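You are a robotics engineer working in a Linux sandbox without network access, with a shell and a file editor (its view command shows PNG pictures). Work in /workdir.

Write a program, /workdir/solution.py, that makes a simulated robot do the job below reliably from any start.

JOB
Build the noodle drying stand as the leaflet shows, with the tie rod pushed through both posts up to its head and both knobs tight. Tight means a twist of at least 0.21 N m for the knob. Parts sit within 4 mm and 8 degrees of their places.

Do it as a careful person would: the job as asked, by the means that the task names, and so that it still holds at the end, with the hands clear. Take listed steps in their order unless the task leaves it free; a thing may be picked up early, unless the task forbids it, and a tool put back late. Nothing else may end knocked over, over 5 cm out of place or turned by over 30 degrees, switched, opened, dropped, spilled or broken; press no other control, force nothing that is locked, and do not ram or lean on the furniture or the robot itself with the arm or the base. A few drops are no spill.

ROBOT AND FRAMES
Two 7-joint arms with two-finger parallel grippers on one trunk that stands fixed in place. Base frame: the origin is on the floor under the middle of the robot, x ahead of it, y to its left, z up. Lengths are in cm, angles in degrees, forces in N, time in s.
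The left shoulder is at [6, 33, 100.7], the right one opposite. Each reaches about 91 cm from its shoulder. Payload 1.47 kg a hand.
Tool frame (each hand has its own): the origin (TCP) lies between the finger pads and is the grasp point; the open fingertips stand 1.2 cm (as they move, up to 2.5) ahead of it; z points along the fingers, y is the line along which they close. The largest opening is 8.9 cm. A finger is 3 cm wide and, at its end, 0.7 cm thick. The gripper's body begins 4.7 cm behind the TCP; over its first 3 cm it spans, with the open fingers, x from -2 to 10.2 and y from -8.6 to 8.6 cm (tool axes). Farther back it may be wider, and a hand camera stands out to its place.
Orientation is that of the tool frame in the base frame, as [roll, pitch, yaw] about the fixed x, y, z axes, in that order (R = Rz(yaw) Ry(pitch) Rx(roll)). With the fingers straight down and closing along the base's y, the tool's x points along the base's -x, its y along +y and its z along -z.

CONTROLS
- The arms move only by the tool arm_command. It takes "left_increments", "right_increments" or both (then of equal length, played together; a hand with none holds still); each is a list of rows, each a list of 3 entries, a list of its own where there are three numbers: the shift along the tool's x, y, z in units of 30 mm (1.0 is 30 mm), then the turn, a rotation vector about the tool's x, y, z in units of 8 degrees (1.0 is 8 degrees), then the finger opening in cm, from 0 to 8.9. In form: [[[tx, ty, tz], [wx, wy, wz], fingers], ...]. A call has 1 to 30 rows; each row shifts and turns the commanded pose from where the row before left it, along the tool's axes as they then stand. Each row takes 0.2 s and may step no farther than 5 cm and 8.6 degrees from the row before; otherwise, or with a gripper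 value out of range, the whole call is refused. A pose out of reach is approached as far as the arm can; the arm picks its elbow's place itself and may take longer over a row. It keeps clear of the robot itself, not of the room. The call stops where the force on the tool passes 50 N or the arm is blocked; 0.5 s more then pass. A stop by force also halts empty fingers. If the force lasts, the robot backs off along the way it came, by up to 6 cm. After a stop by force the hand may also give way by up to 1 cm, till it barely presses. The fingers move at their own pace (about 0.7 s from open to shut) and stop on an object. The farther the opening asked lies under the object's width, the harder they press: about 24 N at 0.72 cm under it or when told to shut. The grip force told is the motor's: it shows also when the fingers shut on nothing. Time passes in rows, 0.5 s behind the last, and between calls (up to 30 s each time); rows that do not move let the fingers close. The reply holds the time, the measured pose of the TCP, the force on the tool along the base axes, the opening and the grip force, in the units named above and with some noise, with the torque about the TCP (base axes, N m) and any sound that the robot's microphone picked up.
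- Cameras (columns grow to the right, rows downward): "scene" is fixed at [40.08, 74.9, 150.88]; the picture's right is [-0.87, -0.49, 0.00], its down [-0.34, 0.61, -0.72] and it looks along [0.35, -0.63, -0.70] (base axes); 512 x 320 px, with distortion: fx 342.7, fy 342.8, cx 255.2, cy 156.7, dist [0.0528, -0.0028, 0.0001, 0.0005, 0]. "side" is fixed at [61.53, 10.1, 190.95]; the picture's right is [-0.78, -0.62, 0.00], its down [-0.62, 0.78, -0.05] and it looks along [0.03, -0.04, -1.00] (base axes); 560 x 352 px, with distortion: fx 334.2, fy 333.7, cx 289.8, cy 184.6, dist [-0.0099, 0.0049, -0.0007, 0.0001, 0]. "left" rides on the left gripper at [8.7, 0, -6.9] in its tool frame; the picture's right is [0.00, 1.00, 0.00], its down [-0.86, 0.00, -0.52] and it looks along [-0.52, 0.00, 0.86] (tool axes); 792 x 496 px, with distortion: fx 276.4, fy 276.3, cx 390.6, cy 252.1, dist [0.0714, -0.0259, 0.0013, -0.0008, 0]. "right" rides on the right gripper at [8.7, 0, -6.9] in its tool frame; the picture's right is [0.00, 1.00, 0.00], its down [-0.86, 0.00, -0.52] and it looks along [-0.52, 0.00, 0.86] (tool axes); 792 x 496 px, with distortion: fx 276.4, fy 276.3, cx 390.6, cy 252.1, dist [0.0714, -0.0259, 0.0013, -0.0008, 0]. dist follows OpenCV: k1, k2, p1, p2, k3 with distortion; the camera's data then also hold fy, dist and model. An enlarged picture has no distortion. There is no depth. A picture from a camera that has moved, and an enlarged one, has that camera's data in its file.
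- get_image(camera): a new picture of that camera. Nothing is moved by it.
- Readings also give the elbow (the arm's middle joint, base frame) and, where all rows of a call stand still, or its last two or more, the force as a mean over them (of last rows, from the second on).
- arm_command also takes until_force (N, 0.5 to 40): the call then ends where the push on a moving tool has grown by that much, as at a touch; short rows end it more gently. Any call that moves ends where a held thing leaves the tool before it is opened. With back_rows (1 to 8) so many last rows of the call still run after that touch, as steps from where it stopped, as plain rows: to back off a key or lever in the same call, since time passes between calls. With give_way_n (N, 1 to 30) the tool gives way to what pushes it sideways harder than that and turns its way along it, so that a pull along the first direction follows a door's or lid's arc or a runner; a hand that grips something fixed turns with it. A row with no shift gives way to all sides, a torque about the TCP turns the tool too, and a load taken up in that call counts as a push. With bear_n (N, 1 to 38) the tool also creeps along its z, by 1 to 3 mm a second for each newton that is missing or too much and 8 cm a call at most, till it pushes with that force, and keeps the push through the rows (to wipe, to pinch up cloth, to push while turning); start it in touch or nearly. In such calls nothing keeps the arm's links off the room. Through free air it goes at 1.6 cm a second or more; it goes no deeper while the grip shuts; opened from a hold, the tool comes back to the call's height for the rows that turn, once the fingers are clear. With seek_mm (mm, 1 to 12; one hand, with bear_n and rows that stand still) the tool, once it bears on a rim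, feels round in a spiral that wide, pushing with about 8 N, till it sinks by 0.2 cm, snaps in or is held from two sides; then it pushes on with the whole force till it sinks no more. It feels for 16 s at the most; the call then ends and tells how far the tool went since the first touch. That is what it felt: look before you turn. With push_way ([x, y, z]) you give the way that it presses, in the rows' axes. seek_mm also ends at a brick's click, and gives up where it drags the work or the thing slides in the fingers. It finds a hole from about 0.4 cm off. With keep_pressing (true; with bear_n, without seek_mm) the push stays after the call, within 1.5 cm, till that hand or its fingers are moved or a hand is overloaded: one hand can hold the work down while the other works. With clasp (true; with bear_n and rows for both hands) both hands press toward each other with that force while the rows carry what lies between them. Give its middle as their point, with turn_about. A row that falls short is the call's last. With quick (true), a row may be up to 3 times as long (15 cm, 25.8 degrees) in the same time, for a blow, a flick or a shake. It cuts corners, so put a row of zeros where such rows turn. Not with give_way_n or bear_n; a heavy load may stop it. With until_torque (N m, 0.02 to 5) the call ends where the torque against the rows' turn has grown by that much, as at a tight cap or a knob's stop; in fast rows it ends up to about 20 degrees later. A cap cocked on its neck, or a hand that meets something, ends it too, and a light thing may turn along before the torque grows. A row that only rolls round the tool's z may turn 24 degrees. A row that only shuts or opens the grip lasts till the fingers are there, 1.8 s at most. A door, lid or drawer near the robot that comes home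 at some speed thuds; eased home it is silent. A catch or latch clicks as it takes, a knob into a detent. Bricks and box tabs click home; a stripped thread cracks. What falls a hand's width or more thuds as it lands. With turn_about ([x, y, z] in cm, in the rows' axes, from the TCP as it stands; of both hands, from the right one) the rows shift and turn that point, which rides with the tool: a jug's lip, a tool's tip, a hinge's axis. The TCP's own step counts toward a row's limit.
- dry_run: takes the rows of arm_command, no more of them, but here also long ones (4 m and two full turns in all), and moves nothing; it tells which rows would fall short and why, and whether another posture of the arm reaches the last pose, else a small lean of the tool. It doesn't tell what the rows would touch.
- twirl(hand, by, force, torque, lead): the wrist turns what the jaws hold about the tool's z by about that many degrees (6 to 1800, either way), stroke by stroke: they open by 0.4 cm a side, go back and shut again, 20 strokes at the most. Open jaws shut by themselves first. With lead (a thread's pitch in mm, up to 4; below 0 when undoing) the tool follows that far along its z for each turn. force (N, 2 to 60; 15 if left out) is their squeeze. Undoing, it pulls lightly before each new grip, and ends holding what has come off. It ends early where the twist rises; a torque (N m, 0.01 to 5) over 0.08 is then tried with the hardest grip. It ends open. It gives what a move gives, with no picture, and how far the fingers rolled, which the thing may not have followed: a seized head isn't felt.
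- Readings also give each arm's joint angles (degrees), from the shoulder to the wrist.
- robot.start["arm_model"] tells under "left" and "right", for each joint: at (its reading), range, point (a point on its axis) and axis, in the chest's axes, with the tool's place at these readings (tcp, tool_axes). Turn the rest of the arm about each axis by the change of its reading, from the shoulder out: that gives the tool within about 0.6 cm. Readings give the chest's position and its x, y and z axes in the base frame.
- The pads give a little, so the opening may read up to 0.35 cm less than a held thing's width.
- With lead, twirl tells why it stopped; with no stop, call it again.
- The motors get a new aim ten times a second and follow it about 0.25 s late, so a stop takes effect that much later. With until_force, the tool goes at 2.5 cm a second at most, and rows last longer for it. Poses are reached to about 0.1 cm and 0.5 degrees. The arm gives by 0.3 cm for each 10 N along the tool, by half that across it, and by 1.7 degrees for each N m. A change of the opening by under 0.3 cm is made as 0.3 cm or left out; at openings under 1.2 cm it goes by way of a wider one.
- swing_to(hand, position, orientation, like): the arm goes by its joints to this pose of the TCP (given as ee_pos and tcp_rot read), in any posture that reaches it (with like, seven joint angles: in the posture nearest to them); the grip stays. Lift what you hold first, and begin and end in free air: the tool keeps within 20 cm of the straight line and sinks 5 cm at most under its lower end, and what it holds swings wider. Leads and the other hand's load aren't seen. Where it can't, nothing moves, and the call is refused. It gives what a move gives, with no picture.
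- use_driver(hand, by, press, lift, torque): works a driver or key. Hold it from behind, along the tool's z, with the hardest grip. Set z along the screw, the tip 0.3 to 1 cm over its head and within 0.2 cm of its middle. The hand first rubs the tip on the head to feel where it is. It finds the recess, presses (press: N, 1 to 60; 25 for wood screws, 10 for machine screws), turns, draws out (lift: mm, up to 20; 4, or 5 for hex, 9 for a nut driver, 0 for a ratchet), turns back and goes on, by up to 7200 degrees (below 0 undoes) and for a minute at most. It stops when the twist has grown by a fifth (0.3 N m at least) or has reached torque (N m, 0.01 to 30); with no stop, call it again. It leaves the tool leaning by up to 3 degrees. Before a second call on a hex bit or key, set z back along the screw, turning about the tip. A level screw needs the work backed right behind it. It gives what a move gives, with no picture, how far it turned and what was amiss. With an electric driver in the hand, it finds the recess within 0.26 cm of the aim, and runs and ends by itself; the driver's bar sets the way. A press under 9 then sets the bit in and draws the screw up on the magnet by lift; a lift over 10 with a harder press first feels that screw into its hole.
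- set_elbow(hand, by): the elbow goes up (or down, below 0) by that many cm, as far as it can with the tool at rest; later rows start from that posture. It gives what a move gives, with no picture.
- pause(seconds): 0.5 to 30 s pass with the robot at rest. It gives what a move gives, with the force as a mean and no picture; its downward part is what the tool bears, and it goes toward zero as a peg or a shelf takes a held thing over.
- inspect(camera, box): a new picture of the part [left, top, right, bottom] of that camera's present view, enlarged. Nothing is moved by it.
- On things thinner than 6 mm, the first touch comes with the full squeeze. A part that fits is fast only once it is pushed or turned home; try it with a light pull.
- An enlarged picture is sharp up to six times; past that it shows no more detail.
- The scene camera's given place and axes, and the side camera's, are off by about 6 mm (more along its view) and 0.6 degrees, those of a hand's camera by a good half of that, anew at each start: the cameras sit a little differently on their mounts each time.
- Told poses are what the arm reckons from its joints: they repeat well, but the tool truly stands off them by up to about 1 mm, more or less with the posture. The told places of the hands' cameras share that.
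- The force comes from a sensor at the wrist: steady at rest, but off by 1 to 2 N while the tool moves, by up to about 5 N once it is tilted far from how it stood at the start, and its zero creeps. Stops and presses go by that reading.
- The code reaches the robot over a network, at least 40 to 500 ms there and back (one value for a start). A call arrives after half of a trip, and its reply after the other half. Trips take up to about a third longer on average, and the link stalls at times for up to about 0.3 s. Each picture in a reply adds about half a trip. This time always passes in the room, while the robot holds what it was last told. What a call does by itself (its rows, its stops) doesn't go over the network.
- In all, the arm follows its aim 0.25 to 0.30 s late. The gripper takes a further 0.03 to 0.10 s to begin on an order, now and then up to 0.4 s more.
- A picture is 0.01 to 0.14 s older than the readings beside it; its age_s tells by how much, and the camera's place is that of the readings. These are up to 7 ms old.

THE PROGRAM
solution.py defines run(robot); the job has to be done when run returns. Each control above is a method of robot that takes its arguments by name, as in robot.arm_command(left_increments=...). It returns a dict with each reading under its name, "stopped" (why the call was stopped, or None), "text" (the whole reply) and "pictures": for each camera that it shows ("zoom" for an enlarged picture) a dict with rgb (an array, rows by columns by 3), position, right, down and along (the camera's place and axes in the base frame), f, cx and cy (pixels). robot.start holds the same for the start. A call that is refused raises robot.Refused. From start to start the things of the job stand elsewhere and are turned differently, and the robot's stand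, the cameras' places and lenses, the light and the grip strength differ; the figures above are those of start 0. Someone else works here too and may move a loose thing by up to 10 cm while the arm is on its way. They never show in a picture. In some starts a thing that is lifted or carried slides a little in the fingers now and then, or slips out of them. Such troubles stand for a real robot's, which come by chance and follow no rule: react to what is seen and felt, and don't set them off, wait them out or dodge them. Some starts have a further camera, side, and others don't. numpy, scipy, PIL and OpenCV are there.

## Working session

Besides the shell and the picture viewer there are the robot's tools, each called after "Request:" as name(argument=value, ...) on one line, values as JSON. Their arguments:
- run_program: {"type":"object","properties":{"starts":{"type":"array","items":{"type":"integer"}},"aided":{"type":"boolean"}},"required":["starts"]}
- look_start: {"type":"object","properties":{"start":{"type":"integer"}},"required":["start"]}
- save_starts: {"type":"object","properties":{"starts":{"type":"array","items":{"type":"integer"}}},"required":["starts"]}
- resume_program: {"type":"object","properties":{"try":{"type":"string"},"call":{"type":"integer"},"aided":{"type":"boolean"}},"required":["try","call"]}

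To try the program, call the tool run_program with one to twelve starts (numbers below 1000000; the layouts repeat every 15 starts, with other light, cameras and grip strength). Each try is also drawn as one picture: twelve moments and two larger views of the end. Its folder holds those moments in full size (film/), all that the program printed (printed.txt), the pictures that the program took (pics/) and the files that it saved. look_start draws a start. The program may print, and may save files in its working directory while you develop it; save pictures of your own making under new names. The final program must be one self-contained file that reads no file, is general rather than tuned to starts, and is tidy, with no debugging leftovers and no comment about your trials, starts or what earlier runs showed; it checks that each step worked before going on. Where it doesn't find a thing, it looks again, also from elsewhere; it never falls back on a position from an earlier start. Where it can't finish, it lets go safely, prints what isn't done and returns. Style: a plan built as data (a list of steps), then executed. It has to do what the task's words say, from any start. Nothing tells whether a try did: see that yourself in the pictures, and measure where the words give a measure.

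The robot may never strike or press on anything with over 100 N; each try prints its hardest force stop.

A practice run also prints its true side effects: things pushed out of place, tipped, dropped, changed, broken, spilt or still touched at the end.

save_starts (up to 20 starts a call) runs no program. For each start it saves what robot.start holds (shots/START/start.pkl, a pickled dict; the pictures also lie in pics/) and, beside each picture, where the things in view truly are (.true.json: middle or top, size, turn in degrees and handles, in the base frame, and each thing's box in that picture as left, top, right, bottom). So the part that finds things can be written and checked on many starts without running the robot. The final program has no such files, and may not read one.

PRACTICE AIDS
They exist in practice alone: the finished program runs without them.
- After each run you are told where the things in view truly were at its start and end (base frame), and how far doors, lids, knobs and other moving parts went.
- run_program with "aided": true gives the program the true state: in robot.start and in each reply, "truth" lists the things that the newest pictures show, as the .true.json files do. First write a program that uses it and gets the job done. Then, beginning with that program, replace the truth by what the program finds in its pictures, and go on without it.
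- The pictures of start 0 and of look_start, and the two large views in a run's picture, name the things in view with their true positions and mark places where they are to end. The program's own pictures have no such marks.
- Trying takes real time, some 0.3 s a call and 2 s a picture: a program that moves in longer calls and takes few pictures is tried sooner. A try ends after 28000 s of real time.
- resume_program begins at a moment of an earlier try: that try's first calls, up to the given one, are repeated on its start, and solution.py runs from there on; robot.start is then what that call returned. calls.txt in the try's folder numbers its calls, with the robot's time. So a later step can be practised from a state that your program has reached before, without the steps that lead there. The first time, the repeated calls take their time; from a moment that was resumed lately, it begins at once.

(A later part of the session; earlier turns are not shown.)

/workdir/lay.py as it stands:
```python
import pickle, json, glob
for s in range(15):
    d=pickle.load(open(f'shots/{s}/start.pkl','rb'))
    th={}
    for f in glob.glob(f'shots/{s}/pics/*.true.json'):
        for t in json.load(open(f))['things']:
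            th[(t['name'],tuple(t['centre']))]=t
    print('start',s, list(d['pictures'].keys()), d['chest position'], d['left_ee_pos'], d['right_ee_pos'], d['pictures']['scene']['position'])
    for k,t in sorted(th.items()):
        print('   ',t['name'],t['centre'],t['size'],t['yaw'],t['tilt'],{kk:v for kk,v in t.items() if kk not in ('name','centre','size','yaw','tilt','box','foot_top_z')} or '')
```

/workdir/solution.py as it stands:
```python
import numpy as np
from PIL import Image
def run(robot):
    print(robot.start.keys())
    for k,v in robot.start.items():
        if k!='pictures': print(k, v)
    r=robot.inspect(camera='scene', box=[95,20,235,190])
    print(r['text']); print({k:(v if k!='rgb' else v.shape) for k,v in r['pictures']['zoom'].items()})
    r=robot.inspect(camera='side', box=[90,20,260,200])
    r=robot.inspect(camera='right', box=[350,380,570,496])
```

```bash
cd /workdir; python3 lay.py | tail -n +113 | grep -v "drying rod"; python3 lay.py | grep "drying rod" | awk 'NR%6==1 || NR%6==0'
python3 - <<'EOF'
from PIL import Image
W=Image.new('RGB',(512*4,320*4))
for s in range(15):
    W.paste(Image.open(f'/workdir/shots/{s}/pics/000_scene.png'),((s%4)*512,(s//4)*320))
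W.save('/workdir/pics/all_scene.png')
EOF
```

```text
    tie rod [73.6, -43.6, 75.8] [2.2, 2.2, 31.2] -83.0 90 
start 7 ['scene', 'right', 'left', 'side'] [0.0, -0.02, 100.7] [31.48, 63.91, 109.56] [44.27, -13.51, 104.27] [  33.84 -114.82  172.42]
    base board [70.4, 2.3, 75.7] [32.0, 15.0, 3.5] -85.0 0 
    flour pan [86.6, 3.3, 75.1] [19.0, 10.0, 2.2] -85.0 0 
    knob [55.5, -2.9, 75.1] [3.0, 3.0, 2.2] -81.0 0 
    knob [58.0, 7.1, 75.1] [3.0, 3.0, 2.2] -93.0 0 
    notched bar [71.7, -37.0, 75.0] [2.4, 22.8, 2.0] -89.0 0 
    notched bar [72.3, -32.7, 75.0] [2.4, 22.8, 2.0] -89.0 0 
    post [67.3, -26.5, 75.1] [2.2, 2.2, 22.4] -89.0 90 
    post [72.2, -20.5, 75.1] [2.2, 2.2, 22.4] -85.0 90 
    tie rod [73.4, -45.9, 75.8] [2.2, 2.2, 31.2] -75.0 90 
start 8 ['scene', 'right', 'left', 'side'] [-0.0, 0.0, 100.7] [31.95, 63.56, 104.01] [44.08, -14.07, 99.27] [ 26.34  61.07 181.81]
    base board [69.1, 0.5, 75.7] [32.0, 15.0, 3.5] -89.0 0 
    flour pan [86.2, 3.9, 75.1] [19.0, 10.0, 2.2] -103.0 0 
    knob [56.3, -4.8, 75.1] [3.0, 3.0, 2.2] -97.0 0 
    knob [57.0, 1.7, 75.1] [3.0, 3.0, 2.2] -91.0 0 
    notched bar [71.5, -31.7, 75.0] [2.4, 22.8, 2.0] -91.0 0 
    notched bar [75.8, -37.1, 75.0] [2.4, 22.8, 2.0] -86.0 0 
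    post [64.8, -20.1, 75.1] [2.2, 2.2, 22.4] -95.0 90 
    post [67.6, -26.5, 75.1] [2.2, 2.2, 22.4] -94.0 90 
    tie rod [81.8, -46.7, 75.8] [2.2, 2.2, 31.2] -78.0 90 
start 9 ['scene', 'right', 'left', 'side'] [-0.0, 0.01, 100.7] [31.65, 63.8, 107.48] [43.97, -14.43, 104.11] [ 53.12  70.74 184.44]
    base board [70.9, 0.6, 75.7] [32.0, 15.0, 3.5] -95.0 0 
    flour pan [87.5, 2.6, 75.1] [19.0, 10.0, 2.2] -91.0 0 
    knob [55.8, -3.1, 75.1] [3.0, 3.0, 2.2] -90.0 0 
    knob [58.1, 12.1, 75.1] [3.0, 3.0, 2.2] -92.0 0 
    notched bar [70.0, -32.6, 75.0] [2.4, 22.8, 2.0] -91.0 0 
    notched bar [72.8, -40.4, 75.0] [2.4, 22.8, 2.0] -88.0 0 
    post [69.4, -27.5, 75.1] [2.2, 2.2, 22.4] -90.0 90 
    post [74.4, -21.3, 75.1] [2.2, 2.2, 22.4] -86.0 90 
    tie rod [70.4, -47.9, 75.8] [2.2, 2.2, 31.2] -102.0 90 
start 10 ['scene', 'right', 'left', 'side'] [0.01, -0.01, 100.7] [32.34, 63.19, 106.57] [37.88, -9.9, 108.43] [ 13.02  63.19 173.02]
    base board [71.5, -1.8, 75.7] [32.0, 15.0, 3.5] -91.0 0 
    flour pan [86.3, 1.0, 75.1] [19.0, 10.0, 2.2] -90.0 0 
    knob [58.8, 8.9, 75.1] [3.0, 3.0, 2.2] -53.0 0 
    knob [59.0, 1.1, 75.1] [3.0, 3.0, 2.2] -72.0 0 
    notched bar [66.7, -38.4, 75.0] [2.4, 22.8, 2.0] -81.0 0 
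    notched bar [72.7, -31.6, 75.0] [2.4, 22.8, 2.0] -89.0 0 
    post [68.3, -21.2, 75.1] [2.2, 2.2, 22.4] -91.0 90 
    post [72.8, -26.7, 75.1] [2.2, 2.2, 22.4] -90.0 90 
    tie rod [73.2, -46.4, 75.8] [2.2, 2.2, 31.2] -84.0 90 
start 11 ['scene', 'right', 'left', 'side'] [0.01, -0.0, 100.68] [42.99, 29.45, 104.58] [38.22, -8.57, 105.87] [ 43.   -68.3  160.17]
    base board [69.5, 2.0, 75.7] [32.0, 15.0, 3.5] -93.0 0 
    flour pan [86.2, 2.8, 75.1] [19.0, 10.0, 2.2] -95.0 0 
    knob [56.1, -5.8, 75.1] [3.0, 3.0, 2.2] -89.0 0 
    knob [57.6, 5.1, 75.1] [3.0, 3.0, 2.2] -77.0 0 
    notched bar [71.4, -38.3, 75.0] [2.4, 22.8, 2.0] -88.0 0 
    notched bar [72.4, -32.4, 75.0] [2.4, 22.8, 2.0] -93.0 0 
    post [67.7, -17.5, 75.1] [2.2, 2.2, 22.4] -89.0 90 
    post [74.1, -25.1, 75.1] [2.2, 2.2, 22.4] -77.0 90 
    rod holder [75.5, 35.4, 74.9] [24.0, 21.2, 1.8] -85.0 0 
    tie rod [75.8, -44.5, 75.8] [2.2, 2.2, 31.2] -91.0 90 
start 12 ['scene', 'right', 'left', 'side'] [0.01, 0.01, 100.7] [31.66, 63.75, 98.86] [38.48, -7.1, 106.98] [ 41.78 -79.59 156.18]
    base board [69.5, 2.4, 75.7] [32.0, 15.0, 3.5] -90.0 0 
    flour pan [85.6, -5.9, 75.1] [19.0, 10.0, 2.2] -85.0 0 
    knob [56.4, 8.2, 75.1] [3.0, 3.0, 2.2] -109.0 0 
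    knob [57.4, -8.4, 75.1] [3.0, 3.0, 2.2] -98.0 0 
    notched bar [69.6, -37.8, 75.0] [2.4, 22.8, 2.0] -92.0 0 
    notched bar [75.1, -31.5, 75.0] [2.4, 22.8, 2.0] -86.0 0 
    post [67.2, -20.0, 75.1] [2.2, 2.2, 22.4] -90.0 90 
    post [68.9, -26.1, 75.1] [2.2, 2.2, 22.4] -87.0 90 
    tie rod [80.7, -45.1, 75.8] [2.2, 2.2, 31.2] -79.0 90 
start 13 ['scene', 'right', 'left', 'side'] [-0.01, -0.0, 100.67] [38.4, 25.83, 106.9] [37.55, -11.23, 109.44] [ 26.82 -71.09 200.87]
    base board [69.2, 2.4, 75.7] [32.0, 15.0, 3.5] -90.0 0 
    flour pan [83.7, 9.1, 75.1] [19.0, 10.0, 2.2] -89.0 0 
    knob [56.4, 6.9, 75.1] [3.0, 3.0, 2.2] -62.0 0 
    knob [57.1, -10.0, 75.1] [3.0, 3.0, 2.2] -89.0 0 
    notched bar [71.3, -36.8, 75.0] [2.4, 22.8, 2.0] -90.0 0 
    notched bar [72.4, -31.7, 75.0] [2.4, 22.8, 2.0] -95.0 0 
    post [73.5, -26.1, 75.1] [2.2, 2.2, 22.4] -91.0 90 
    post [77.5, -19.3, 75.1] [2.2, 2.2, 22.4] -81.0 90 
    tie rod [69.9, -44.4, 75.8] [2.2, 2.2, 31.2] -77.0 90 
start 14 ['scene', 'right', 'left', 'side'] [-0.0, 0.01, 100.69] [31.3, 64.03, 103.34] [44.62, -12.25, 105.73] [ 31.42 -82.43 150.41]
    base board [70.6, 2.3, 75.7] [32.0, 15.0, 3.5] -93.0 0 
    flour pan [86.7, 2.6, 75.1] [19.0, 10.0, 2.2] -84.0 0 
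    knob [56.3, -8.7, 75.1] [3.0, 3.0, 2.2] -124.0 0 
    knob [58.8, 3.1, 75.1] [3.0, 3.0, 2.2] -100.0 0 
    notched bar [71.0, -37.6, 75.0] [2.4, 22.8, 2.0] -88.0 0 
    notched bar [72.2, -31.4, 75.0] [2.4, 22.8, 2.0] -87.0 0 
    post [71.8, -20.8, 75.1] [2.2, 2.2, 22.4] -91.0 90 
    post [72.2, -26.0, 75.1] [2.2, 2.2, 22.4] -88.0 90 
    tie rod [80.3, -47.2, 75.8] [2.2, 2.2, 31.2] -81.0 90 
    drying rod [70.4, 23.7, 75.8] [1.2, 1.2, 32.0] -97.0 90 
    drying rod [73.2, 44.5, 75.8] [1.2, 1.2, 32.0] -97.0 90 
    drying rod [69.6, 47.3, 75.8] [1.2, 1.2, 32.0] -88.0 90 
    drying rod [70.4, 26.3, 75.8] [1.2, 1.2, 32.0] -88.0 90 
    drying rod [73.5, 41.2, 75.8] [1.2, 1.2, 32.0] -89.0 90 
    drying rod [74.0, 20.2, 75.8] [1.2, 1.2, 32.0] -89.0 90 
    drying rod [69.9, 24.3, 75.8] [1.2, 1.2, 32.0] -107.0 90 
    drying rod [76.0, 44.5, 75.8] [1.2, 1.2, 32.0] -107.0 90 
    drying rod [74.6, 46.7, 75.8] [1.2, 1.2, 32.0] -86.0 90 
    drying rod [76.2, 25.8, 75.8] [1.2, 1.2, 32.0] -86.0 90 
    drying rod [71.4, 45.9, 75.8] [1.2, 1.2, 32.0] -74.0 90 
    drying rod [77.1, 25.7, 75.8] [1.2, 1.2, 32.0] -74.0 90 
    drying rod [76.9, 46.3, 75.8] [1.2, 1.2, 32.0] -89.0 90 
    drying rod [77.3, 25.3, 75.8] [1.2, 1.2, 32.0] -89.0 90 
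    drying rod [75.8, 24.1, 75.8] [1.2, 1.2, 32.0] -94.0 90 
    drying rod [77.2, 45.0, 75.8] [1.2, 1.2, 32.0] -94.0 90 
    drying rod [69.6, 42.4, 75.8] [1.2, 1.2, 32.0] -83.0 90 
    drying rod [72.3, 21.6, 75.8] [1.2, 1.2, 32.0] -83.0 90 
    drying rod [71.2, 25.9, 75.8] [1.2, 1.2, 32.0] -101.0 90 
    drying rod [75.2, 46.5, 75.8] [1.2, 1.2, 32.0] -101.0 90 
    drying rod [72.7, 44.4, 75.8] [1.2, 1.2, 32.0] -84.0 90 
    drying rod [74.8, 23.5, 75.8] [1.2, 1.2, 32.0] -84.0 90 
    drying rod [74.6, 45.8, 75.8] [1.2, 1.2, 32.0] -85.0 90 
    drying rod [76.4, 24.9, 75.8] [1.2, 1.2, 32.0] -85.0 90 
    drying rod [71.3, 26.8, 75.8] [1.2, 1.2, 32.0] -99.0 90 
    drying rod [74.7, 47.6, 75.8] [1.2, 1.2, 32.0] -99.0 90 
    drying rod [74.1, 44.9, 75.8] [1.2, 1.2, 32.0] -80.0 90 
    drying rod [77.9, 24.3, 75.8] [1.2, 1.2, 32.0] -80.0 90 
    drying rod [74.8, 46.9, 75.8] [1.2, 1.2, 32.0] -81.0 90 
    drying rod [78.0, 26.1, 75.8] [1.2, 1.2, 32.0] -81.0 90 
```

View /workdir/pics/all_scene.png

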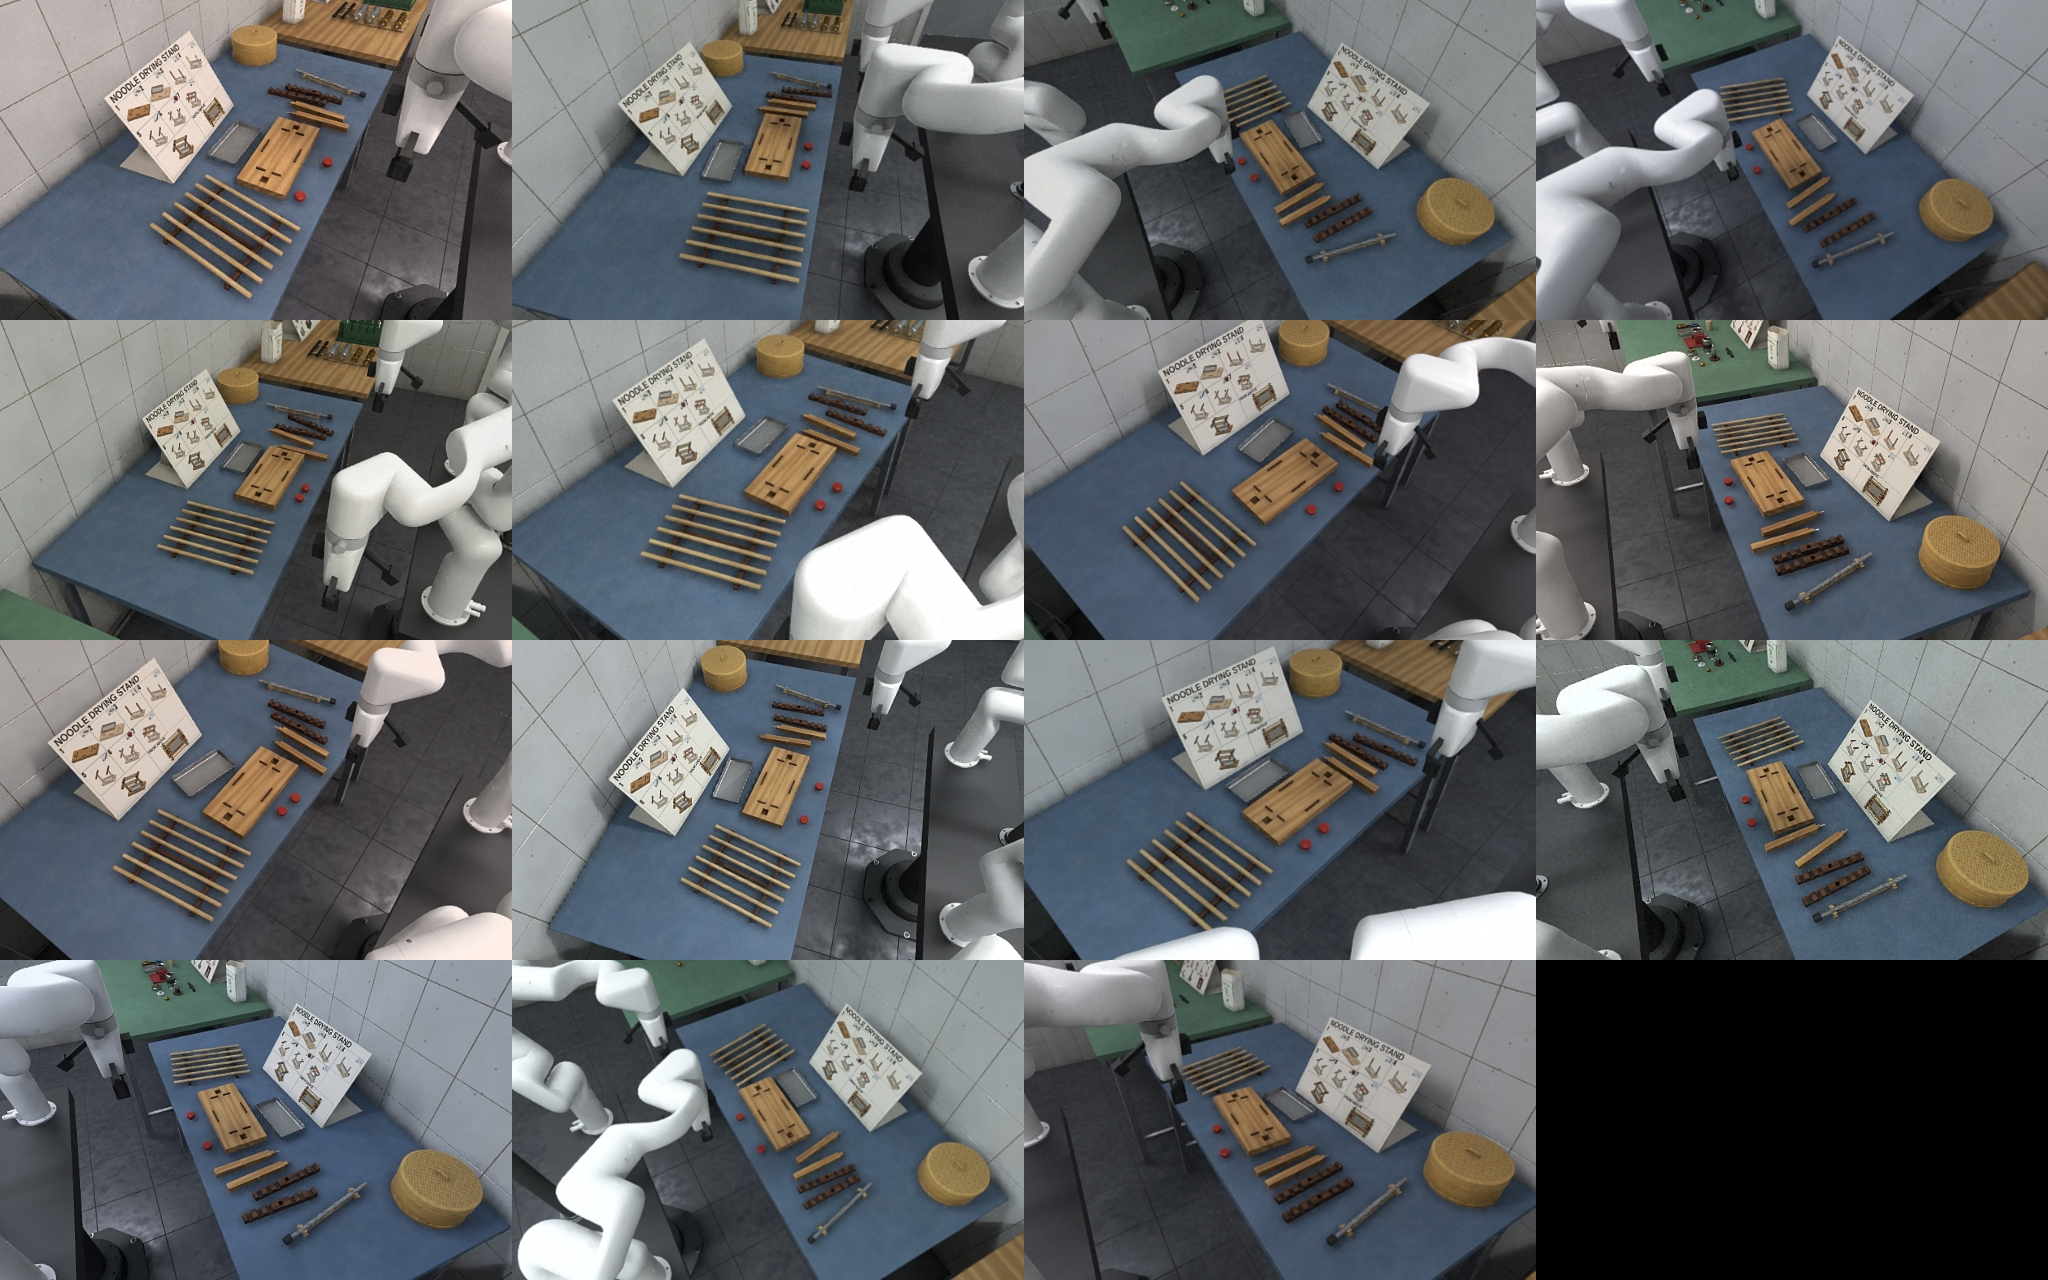

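```bash
mkdir -p /workdir/dev; cd /workdir; cat > dev/lib0.py <<'EOF'
import numpy as np
from scipy.spatial.transform import Rotation as Rot
np.set_printoptions(precision=2, suppress=True, linewidth=160)
def rpy(a): return Rot.from_euler('xyz', a, degrees=True).as_matrix()
def to_rpy(R): return Rot.from_matrix(R).as_euler('xyz', degrees=True)
def rot(axis, deg):
    ax = {'x':[1,0,0],'y':[0,1,0],'z':[0,0,1]}[axis] if isinstance(axis,str) else axis
    return Rot.from_rotvec(np.array(ax,float)/np.linalg.norm(ax)*np.radians(deg)).as_matrix()
DOWN = np.diag([-1.,1,-1])
class Hand:
    def __init__(s, robot, side):
        s.robot, s.side = robot, side
        s.take(robot.start); s.grip = 8.9
    def take(s, r):
        s.r = r
        s.p = np.array(r[s.side+'_ee_pos'], float); s.R = rpy(r[s.side+'_tcp_rot'])
        s.f = np.array(r[s.side+'_ft_force'], float); s.gap = r[s.side+'_finger_gap']
        s.tq = np.array(r[s.side+'_wrist_torque'], float); s.q = np.array(r[s.side+'_joint angles'])
        return r
    def rows(s, p, R, grip, step=4.0, turn=8.0):
        p = np.array(p, float)
        rv = Rot.from_matrix(s.R.T @ R).as_rotvec()
        n = max(1, int(np.ceil(max(np.linalg.norm(p-s.p)/step, np.degrees(np.linalg.norm(rv))/turn))))
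        out = []
        for i in range(n):
            Ri = s.R @ Rot.from_rotvec(rv*i/n).as_matrix()
            out.append([(Ri.T @ (p-s.p)/n/3).tolist(), (np.degrees(rv)/n/8).tolist(), grip])
        return out
    def cmd(s, rows, **kw):
        return s.take(s.robot.arm_command(**{s.side+'_increments': rows}, **kw))
    def move(s, p, R=None, grip=None, step=4.0, turn=8.0, **kw):
        if R is None: R = s.R
        if grip is not None: s.grip = grip
        rows = s.rows(p, R, s.grip, step, turn)
        for i in range(0, len(rows), 30):
            r = s.cmd(rows[i:i+30], **kw)
            if r['stopped']: break
        print(s.side, 'move', np.array(p,float), '->', s.p, 'ang err %.2f'%np.degrees(Rot.from_matrix(s.R.T@R).magnitude()), 'f', s.f, 'gap', s.gap, 'q', s.q, r['stopped'], list(r.get('pictures',{}).keys()))
        return r
EOF
cat > dev/e1.py <<'EOF'
def run(robot):
    R=Hand(robot,'right'); L=Hand(robot,'left')
    L.move([45,45,108])
    r=R.move([78,5,101], rot('y',-25)@DOWN)
    print(r['text'])
    robot.get_image(camera='right')
    robot.inspect(camera='right', box=[250,140,540,380])
    R.move([66,-22,92], DOWN)
    robot.get_image(camera='right')
    robot.inspect(camera='right', box=[290,100,490,250])
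    robot.inspect(camera='right', box=[290,220,490,370])
    R.move([74,-33,90], DOWN)
    robot.get_image(camera='right')
    robot.inspect(camera='right', box=[290,100,490,250])
    robot.inspect(camera='right', box=[290,220,490,370])
    R.move([68,-44,90], DOWN)
    robot.get_image(camera='right')
    R.move([68,2,92], DOWN)
    robot.get_image(camera='right')
    R.move([58,-1,86], DOWN)
    robot.get_image(camera='right')
    L.move([68,34,92], DOWN)
    robot.get_image(camera='left')
EOF
cat dev/lib0.py dev/e1.py > solution.py
```

```text
(no output)
```

Request:
run_program(starts=[0])

```text
start 0: the program ran to its end; ended at 22 s after 20 calls; force stops 0; side effects: none; picture: runs/003_start0/film.png
truly, at the start (base frame, cm): base board middle [70.9, 2.5, 75.7], turned -87.0 degrees; post middle [67.5, -19.5, 75.1], turned -87.0 degrees; notched bar middle [79.6, -29.6, 75.0], turned -86.0 degrees; post middle [70.1, -24.3, 75.1], turned -91.0 degrees; notched bar middle [74.7, -34.6, 75.0], turned -89.0 degrees; tie rod middle [71.9, -44.0, 75.8], turned -99.0 degrees; drying rod middle [73.2, 44.5, 75.8], turned -97.0 degrees; drying rod middle [72.6, 40.4, 75.8], turned -97.0 degrees; drying rod middle [72.1, 36.3, 75.8], turned -97.0 degrees; drying rod middle [71.5, 32.0, 75.8], turned -97.0 degrees; drying rod middle [71.0, 27.9, 75.8], turned -97.0 degrees; drying rod middle [70.4, 23.7, 75.8], turned -97.0 degrees; flour pan middle [86.5, 4.2, 75.1], turned -89.0 degrees; knob middle [59.0, 15.1, 75.1], turned -80.0 degrees; knob middle [56.8, -1.3, 75.1], turned -95.0 degrees
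truly, at the end (base frame, cm): base board middle [70.9, 2.5, 75.7], turned -87.0 degrees; post middle [67.5, -19.5, 75.1], turned -87.0 degrees; notched bar middle [79.6, -29.6, 75.0], turned -86.0 degrees; post middle [70.1, -24.3, 75.1], turned -91.0 degrees; notched bar middle [74.7, -34.6, 75.0], turned -89.0 degrees; tie rod middle [71.9, -44.0, 75.8], turned -99.0 degrees; drying rod middle [73.2, 44.5, 75.8], turned -97.0 degrees; drying rod middle [72.6, 40.4, 75.8], turned -97.0 degrees; drying rod middle [72.1, 36.3, 75.8], turned -97.0 degrees; drying rod middle [71.5, 32.0, 75.8], turned -97.0 degrees; drying rod middle [71.0, 27.9, 75.8], turned -97.0 degrees; drying rod middle [70.4, 23.7, 75.8], turned -97.0 degrees; flour pan middle [86.5, 4.2, 75.1], turned -89.0 degrees; knob middle [59.0, 15.1, 75.1], turned -80.0 degrees; knob middle [56.8, -1.3, 75.1], turned -95.0 degrees; rod holder middle [71.8, 34.2, 74.9], turned -97.0 degrees
left move [ 45.  45. 108.] -> [ 45.02  45.02 107.97] ang err 0.17 f [ 0.7 -0.9  0. ] gap 8.9 q [  65.2  -38.5  -59.1  110.7  -32.2   91.3 -168.4] None []
right move [ 78.   5. 101.] -> [ 73.     3.43 101.91] ang err 3.21 f [ 0.3 -0.3  0.3] gap 8.9 q [  32.7   61.4   -4.    20.9   -7.6   79.1 -148.4] None []
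t: 4.6
left_ee_pos: [44.98, 45.0, 107.96]
left_tcp_rot: [179.9, 0.0, 179.9]
left_ft_force: [0.1, -0.8, -0.1]
left_wrist_torque: [0.12, 0.02, 0.0]
left_finger_gap: 8.9
left_gripper_force: 0.0
left_joint angles: [65.0, -38.4, -58.9, 110.9, -32.3, 91.2, -168.3]
left_elbow: [3.31, 49.49, 125.31]
right_ee_pos: [73.0, 3.43, 101.91]
right_tcp_rot: [179.8, 21.8, 179.9]
right_ft_force: [0.3, -0.3, 0.3]
right_wrist_torque: [0.03, 0.06, 0.0]
right_finger_gap: 8.9
right_gripper_force: 0.1
right_joint angles: [32.7, 61.4, -4.0, 20.9, -7.6, 79.1, -148.4]
right_elbow: [30.0, -18.1, 110.1]
right hand out of reach, approached as far as the arm can: row 10 (row 10: the arm is stretched; short by 1.5 cm and 1.0 degrees)
right joints allow a turn about the tool's z of: [330.0, -30.0]
chest position: [-0.02, 0.0, 100.71]
chest axes: [[1.0, 0.0, 0.0], [0.0, 1.0, 0.0], [0.0, 0.0, 1.0]]
right move [ 66. -22.  92.] -> [ 66.03 -22.01  92.03] ang err 0.14 f [ 0.1 -0.4 -0.2] gap 8.9 q [  13.    29.5   -3.4   84.7    1.8   65.7 -170.8] None []
right move [ 74. -33.  90.] -> [ 73.99 -32.87  90.01] ang err 0.14 f [-0.1 -0.1  0. ] gap 8.9 q [  -7.1   48.8   13.5   57.1  -10.6   75.1 -175.4] None []
right move [ 68. -44.  90.] -> [ 68.   -44.04  90.07] ang err 0.22 f [-0.2 -0.6 -0.1] gap 8.9 q [ -37.4   41.    39.8   78.7  -26.8   69.7 -175.5] None []
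right move [68.  2. 92.] -> [68.05  0.2  91.94] ang err 0.17 f [ 0.1  0.4 -0.7] gap 8.9 q [  21.1   65.4   30.9   26.3  -27.8   91.7 -145.7] None []
right move [58. -1. 86.] -> [58.06 -0.9  86.03] ang err 0.44 f [0.3 0.1 0.2] gap 8.9 q [   5.8   37.9   33.7   88.2  -22.6   60.8 -134.7] None []
left move [68. 34. 92.] -> [67.93 34.07 92.01] ang err 0.30 f [0.6 0.5 0. ] gap 8.9 q [ 137.8  -50.8 -113.9   78.3  -46.2   79.9 -156.8] None []
```

```bash
cd /workdir; ls runs/003_start0/pics | grep png; cat runs/003_start0/calls.txt
```

```text
000_left.png
000_right.png
000_scene.png
000_side.png
003_right.png
004_zoom.png
007_right.png
008_zoom.png
009_zoom.png
011_right.png
012_zoom.png
013_zoom.png
016_right.png
018_right.png
021_right.png
023_left.png
1 1.8 s arm_command
2 4.6 s arm_command
3 4.8 s get_image
4 5.0 s inspect
5 7.6 s arm_command
6 7.8 s get_image
7 8.1 s inspect
8 8.3 s inspect
9 10.6 s arm_command
10 10.8 s get_image
11 11.0 s inspect
12 11.2 s inspect
13 12.9 s arm_command
14 13.1 s get_image
15 17.1 s arm_command
16 17.2 s get_image
17 19.6 s arm_command
18 19.7 s get_image
19 22.1 s arm_command
20 22.2 s get_image
```

View /workdir/runs/003_start0/pics/003_right.png

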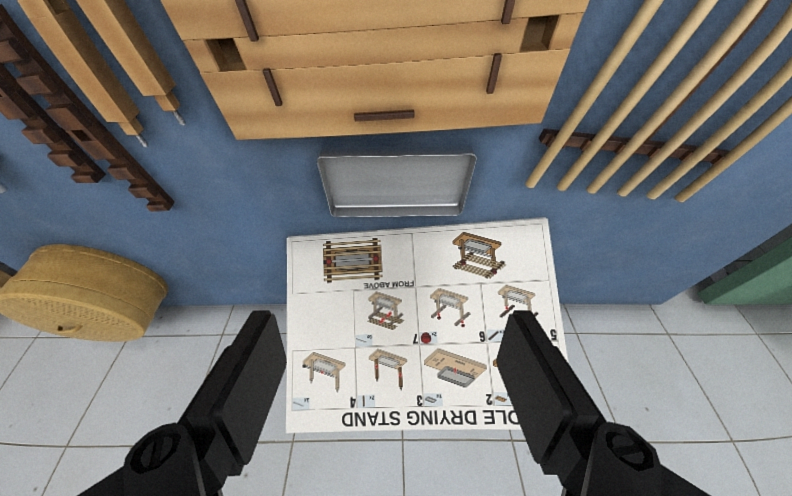

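View /workdir/runs/003_start0/pics/004_zoom.png

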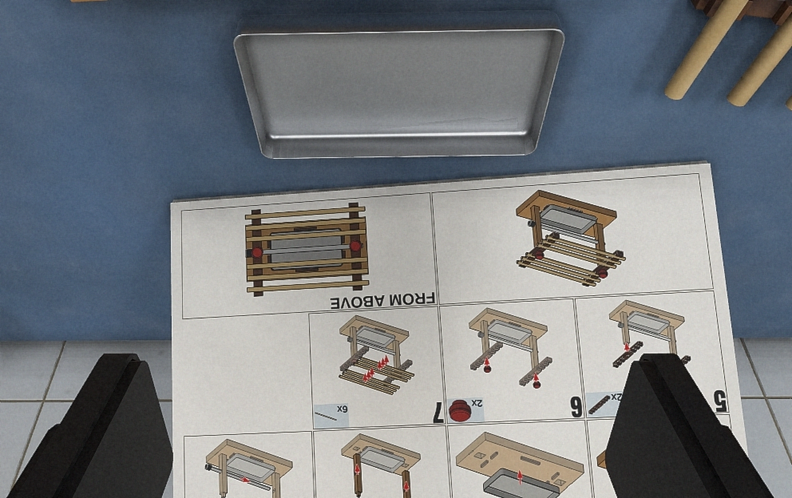

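View /workdir/runs/003_start0/pics/007_right.png

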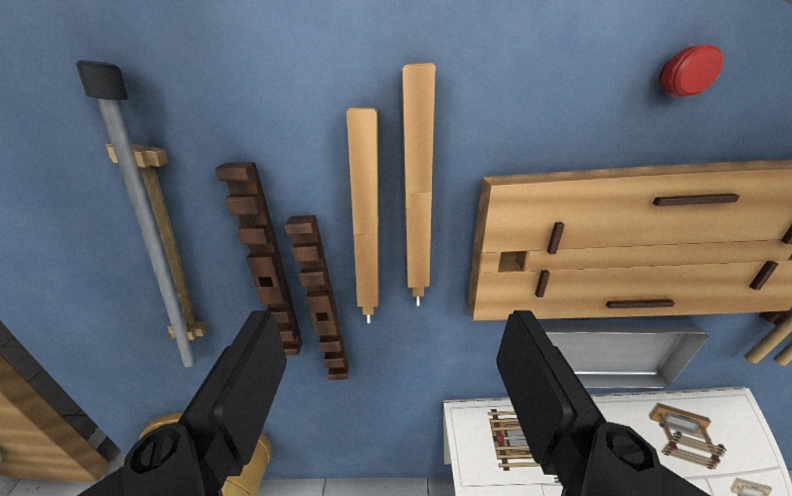

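View /workdir/runs/003_start0/pics/009_zoom.png

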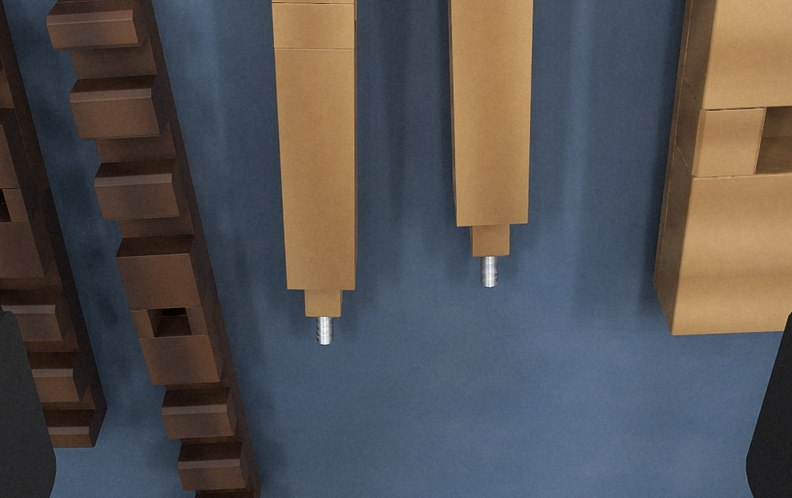

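View /workdir/runs/003_start0/pics/011_right.png

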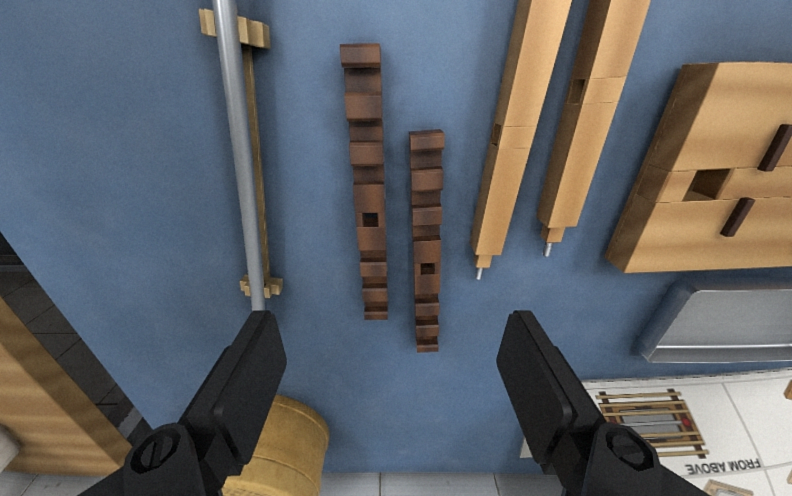

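View /workdir/runs/003_start0/pics/016_right.png

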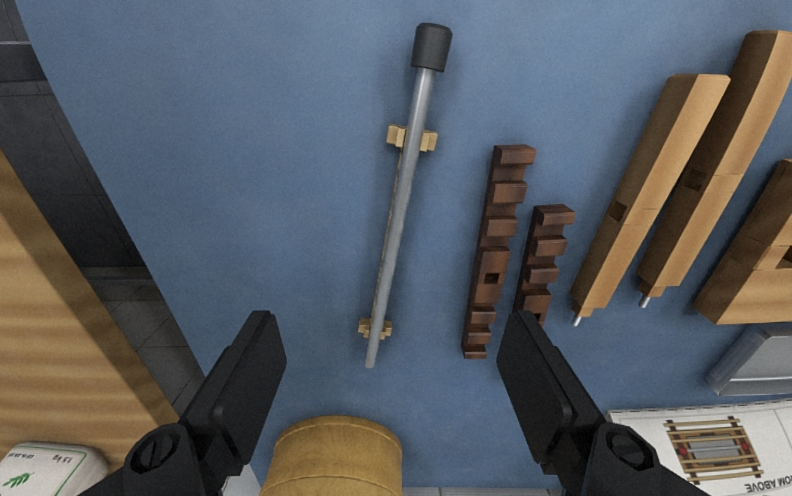

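View /workdir/runs/003_start0/pics/018_right.png

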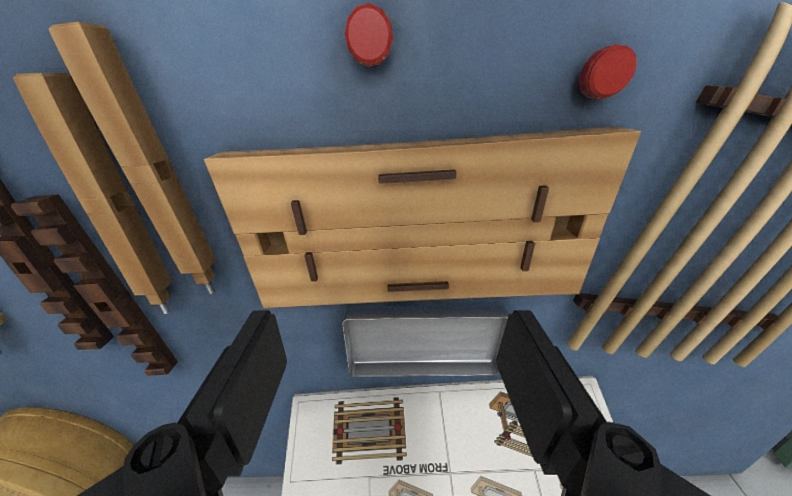

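View /workdir/runs/003_start0/pics/021_right.png

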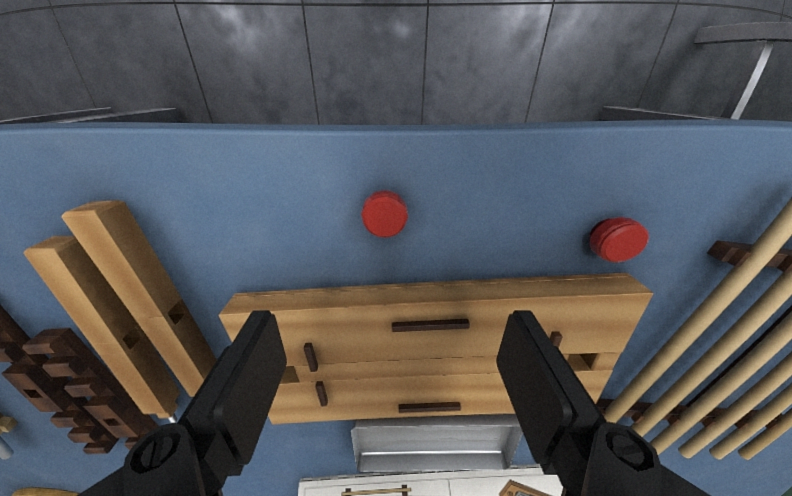

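View /workdir/runs/003_start0/pics/023_left.png

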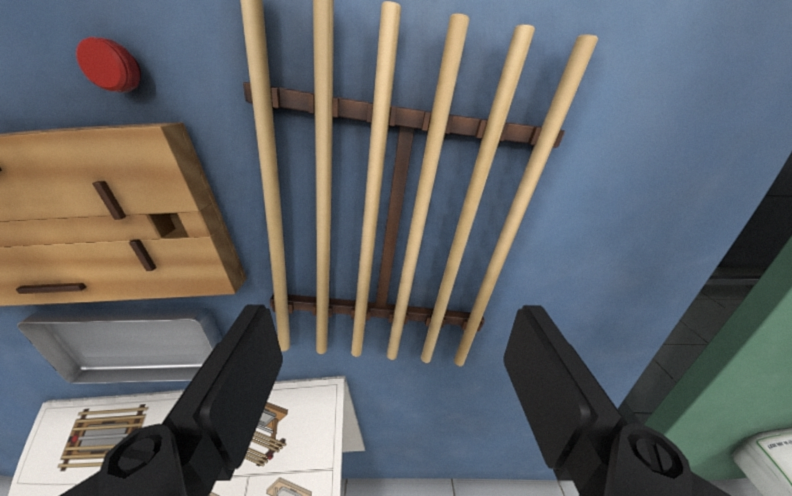

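```bash
cd /workdir; cat > dev/e2.py <<'EOF'
def run(robot):
    R=Hand(robot,'right'); L=Hand(robot,'left')
    L.move([45,45,108])
    r=R.move([55,-5,105], DOWN)
    r=R.move([60,-5,105], rot('z',90)@DOWN)
    r=R.move([62,-5,105], rot('z',178)@DOWN) if False else None
    r=R.move([80,5,103], rot('y',-50)@DOWN)
    print(r['text'])
    robot.get_image(camera='right')
    for bx in ([260,90,400,180],[390,90,530,180],[260,160,400,250],[390,160,530,250],[260,230,400,320],[390,230,530,320]):
        robot.inspect(camera='right', box=bx)
EOF
sed -i '/rot(.z.,90)/d;/rot(.z.,178)/d' dev/e2.py
cat dev/lib0.py dev/e2.py > solution.py
cat > dev/kin.py <<'EOF'
import numpy as np, pickle
from scipy.spatial.transform import Rotation as Rot
from scipy.optimize import least_squares
d=pickle.load(open('/workdir/shots/0/start.pkl','rb'))
M=d['arm_model']; CH=np.array(d['chest position'])
def fk(side,q,pts=False):
    m=M[side]; R=np.eye(3); t=np.zeros(3); P=[]
    for i in range(7):
        a=np.array(m['axis'][i]); a=a/np.linalg.norm(a); p=np.array(m['point'][i])
        P.append(R@p+t+CH)
        Ri=Rot.from_rotvec(a*np.radians(q[i]-m['at'][i])).as_matrix()
        t=t+R@(p-Ri@p); R=R@Ri
    out=R@np.array(m['tcp'])+t+CH, R@np.array(m['tool_axes']).T
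    return (out+(P,)) if pts else out
if __name__=='__main__':
    print(fk('right',[32.7,61.4,-4,20.9,-7.6,79.1,-148.4]))
    for q4 in (0,10,20,23,26,30,40,50,60):
        p,R,P=fk('right',[0,0,0,q4,0,0,0],True); print(q4,np.linalg.norm(P[4]-P[0]), R.T@(p-P[4]))
    import json,glob
    for s in range(15):
        for f in glob.glob(f'/workdir/shots/{s}/pics/*side.true.json'):
            for t in json.load(open(f))['things']:
                if t['name']=='base board':
                    c=np.array(t['centre'][:2]); a=np.radians(t['yaw']); u=np.array([np.cos(a),np.sin(a)])
                    print(s,np.linalg.norm(c+13*u-[6,-33]).round(1),np.linalg.norm(c-13*u-[6,33]).round(1))
EOF
python3 dev/kin.py
```

```text
(array([ 72.94052806,   3.46594142, 101.88455541]), array([[-9.29197264e-01, -7.50218867e-05,  3.69590459e-01],
       [ 8.66519139e-04,  9.99999209e-01,  2.38305389e-03],
       [-3.69590346e-01,  2.53315217e-03, -9.29191963e-01]]))
0 63.59711399754777 [7.60114596e+00 2.29019228e-03 2.46858630e+01]
10 64.47259466189452 [7.60114596e+00 2.29019228e-03 2.46858630e+01]
20 64.86082758622014 [7.60114596e+00 2.29019228e-03 2.46858630e+01]
23 64.88173363885628 [7.60114596e+00 2.29019228e-03 2.46858630e+01]
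26 64.85847530391291 [7.60114596e+00 2.29019228e-03 2.46858630e+01]
30 64.75879659332728 [7.60114596e+00 2.29019228e-03 2.46858630e+01]
40 64.1672942172431 [7.60114596e+00 2.29019228e-03 2.46858630e+01]
50 63.090917034266646 [7.60114596e+00 2.29019228e-03 2.46858630e+01]
60 61.53803891581063 [7.60114596e+00 2.29019228e-03 2.46858630e+01]
0 69.3 66.6
1 68.1 67.8
2 68.3 67.6
3 68.4 67.1
4 68.1 67.3
5 69.1 66.3
6 67.3 68.0
7 69.2 65.7
8 66.6 65.8
9 67.0 68.8
10 67.8 69.2
11 66.6 66.7
12 67.3 65.9
13 67.1 65.6
14 67.7 67.6
```

Request:
run_program(starts=[0])

```text
start 0: the program ran to its end; ended at 8 s after 10 calls; force stops 0; side effects: none; picture: runs/004_start0/film.png
truly, at the start (base frame, cm): base board middle [70.9, 2.5, 75.7], turned -87.0 degrees; post middle [67.5, -19.5, 75.1], turned -87.0 degrees; notched bar middle [79.6, -29.6, 75.0], turned -86.0 degrees; post middle [70.1, -24.3, 75.1], turned -91.0 degrees; notched bar middle [74.7, -34.6, 75.0], turned -89.0 degrees; tie rod middle [71.9, -44.0, 75.8], turned -99.0 degrees; drying rod middle [73.2, 44.5, 75.8], turned -97.0 degrees; drying rod middle [72.6, 40.4, 75.8], turned -97.0 degrees; drying rod middle [72.1, 36.3, 75.8], turned -97.0 degrees; drying rod middle [71.5, 32.0, 75.8], turned -97.0 degrees; drying rod middle [71.0, 27.9, 75.8], turned -97.0 degrees; drying rod middle [70.4, 23.7, 75.8], turned -97.0 degrees; flour pan middle [86.5, 4.2, 75.1], turned -89.0 degrees; knob middle [59.0, 15.1, 75.1], turned -80.0 degrees; knob middle [56.8, -1.3, 75.1], turned -95.0 degrees
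truly, at the end (base frame, cm): base board middle [70.9, 2.5, 75.7], turned -87.0 degrees; post middle [67.5, -19.5, 75.1], turned -87.0 degrees; notched bar middle [79.6, -29.6, 75.0], turned -86.0 degrees; post middle [70.1, -24.3, 75.1], turned -91.0 degrees; notched bar middle [74.7, -34.6, 75.0], turned -89.0 degrees; tie rod middle [71.9, -44.0, 75.8], turned -99.0 degrees; drying rod middle [73.2, 44.5, 75.8], turned -97.0 degrees; drying rod middle [72.6, 40.4, 75.8], turned -97.0 degrees; drying rod middle [72.1, 36.3, 75.8], turned -97.0 degrees; drying rod middle [71.5, 32.0, 75.8], turned -97.0 degrees; drying rod middle [71.0, 27.9, 75.8], turned -97.0 degrees; drying rod middle [70.4, 23.7, 75.8], turned -97.0 degrees; flour pan middle [86.5, 4.2, 75.1], turned -89.0 degrees; knob middle [59.0, 15.1, 75.1], turned -80.0 degrees; knob middle [56.8, -1.3, 75.1], turned -95.0 degrees; leaflet middle [105.6, 7.9, 87.3], turned -84.0 degrees
left move [ 45.  45. 108.] -> [ 45.02  45.02 107.97] ang err 0.17 f [ 0.7 -0.9  0. ] gap 8.9 q [  65.2  -38.5  -59.1  110.7  -32.2   91.3 -168.4] None []
right move [ 55.  -5. 105.] -> [ 55.    -4.96 105.03] ang err 0.22 f [-0.3 -0.3  0.7] gap 8.9 q [  34.6   17.8   -6.    80.6    1.9   81.9 -151.6] None []
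right move [ 80.   5. 103.] -> [ 80.03   4.89 103.06] ang err 0.32 f [-0.2  0.   0.1] gap 8.9 q [  40.3   51.6  -18.2   52.6  -20.2   35.8 -133.4] None []
t: 6.3
left_ee_pos: [44.98, 45.01, 107.96]
left_tcp_rot: [179.9, 0.0, 179.9]
left_ft_force: [0.7, -0.4, -0.2]
left_wrist_torque: [0.06, 0.11, 0.0]
left_finger_gap: 8.9
left_gripper_force: 0.1
left_joint angles: [65.0, -38.4, -58.9, 110.8, -32.3, 91.2, -168.3]
left_elbow: [3.31, 49.49, 125.31]
right_ee_pos: [80.03, 4.89, 103.06]
right_tcp_rot: [180.0, 49.9, 179.7]
right_ft_force: [-0.2, 0.0, 0.1]
right_wrist_torque: [-0.01, -0.01, 0.0]
right_finger_gap: 8.9
right_gripper_force: 0.0
right_joint angles: [40.3, 51.6, -18.2, 52.6, -20.2, 35.8, -133.4]
right_elbow: [26.9, -17.41, 114.99]
right joints allow a turn about the tool's z of: [340.0, -50.0]
chest position: [-0.02, 0.0, 100.71]
chest axes: [[1.0, 0.0, 0.0], [0.0, 1.0, 0.0], [0.0, 0.0, 1.0]]
```

```bash
cd /workdir; ls runs/004_start0/pics | grep png; python3 - <<'EOF'
from PIL import Image
import glob
fs=sorted(glob.glob('/workdir/runs/004_start0/pics/*zoom.png'))
W=Image.new('RGB',(792*2,496*3))
for i,f in enumerate(fs): W.paste(Image.open(f),((i%2)*792,(i//2)*496))
W.rotate(180).save('/workdir/pics/leaf.png')
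EOF
```

```text
000_left.png
000_right.png
000_scene.png
000_side.png
005_right.png
006_zoom.png
007_zoom.png
008_zoom.png
009_zoom.png
010_zoom.png
011_zoom.png
```

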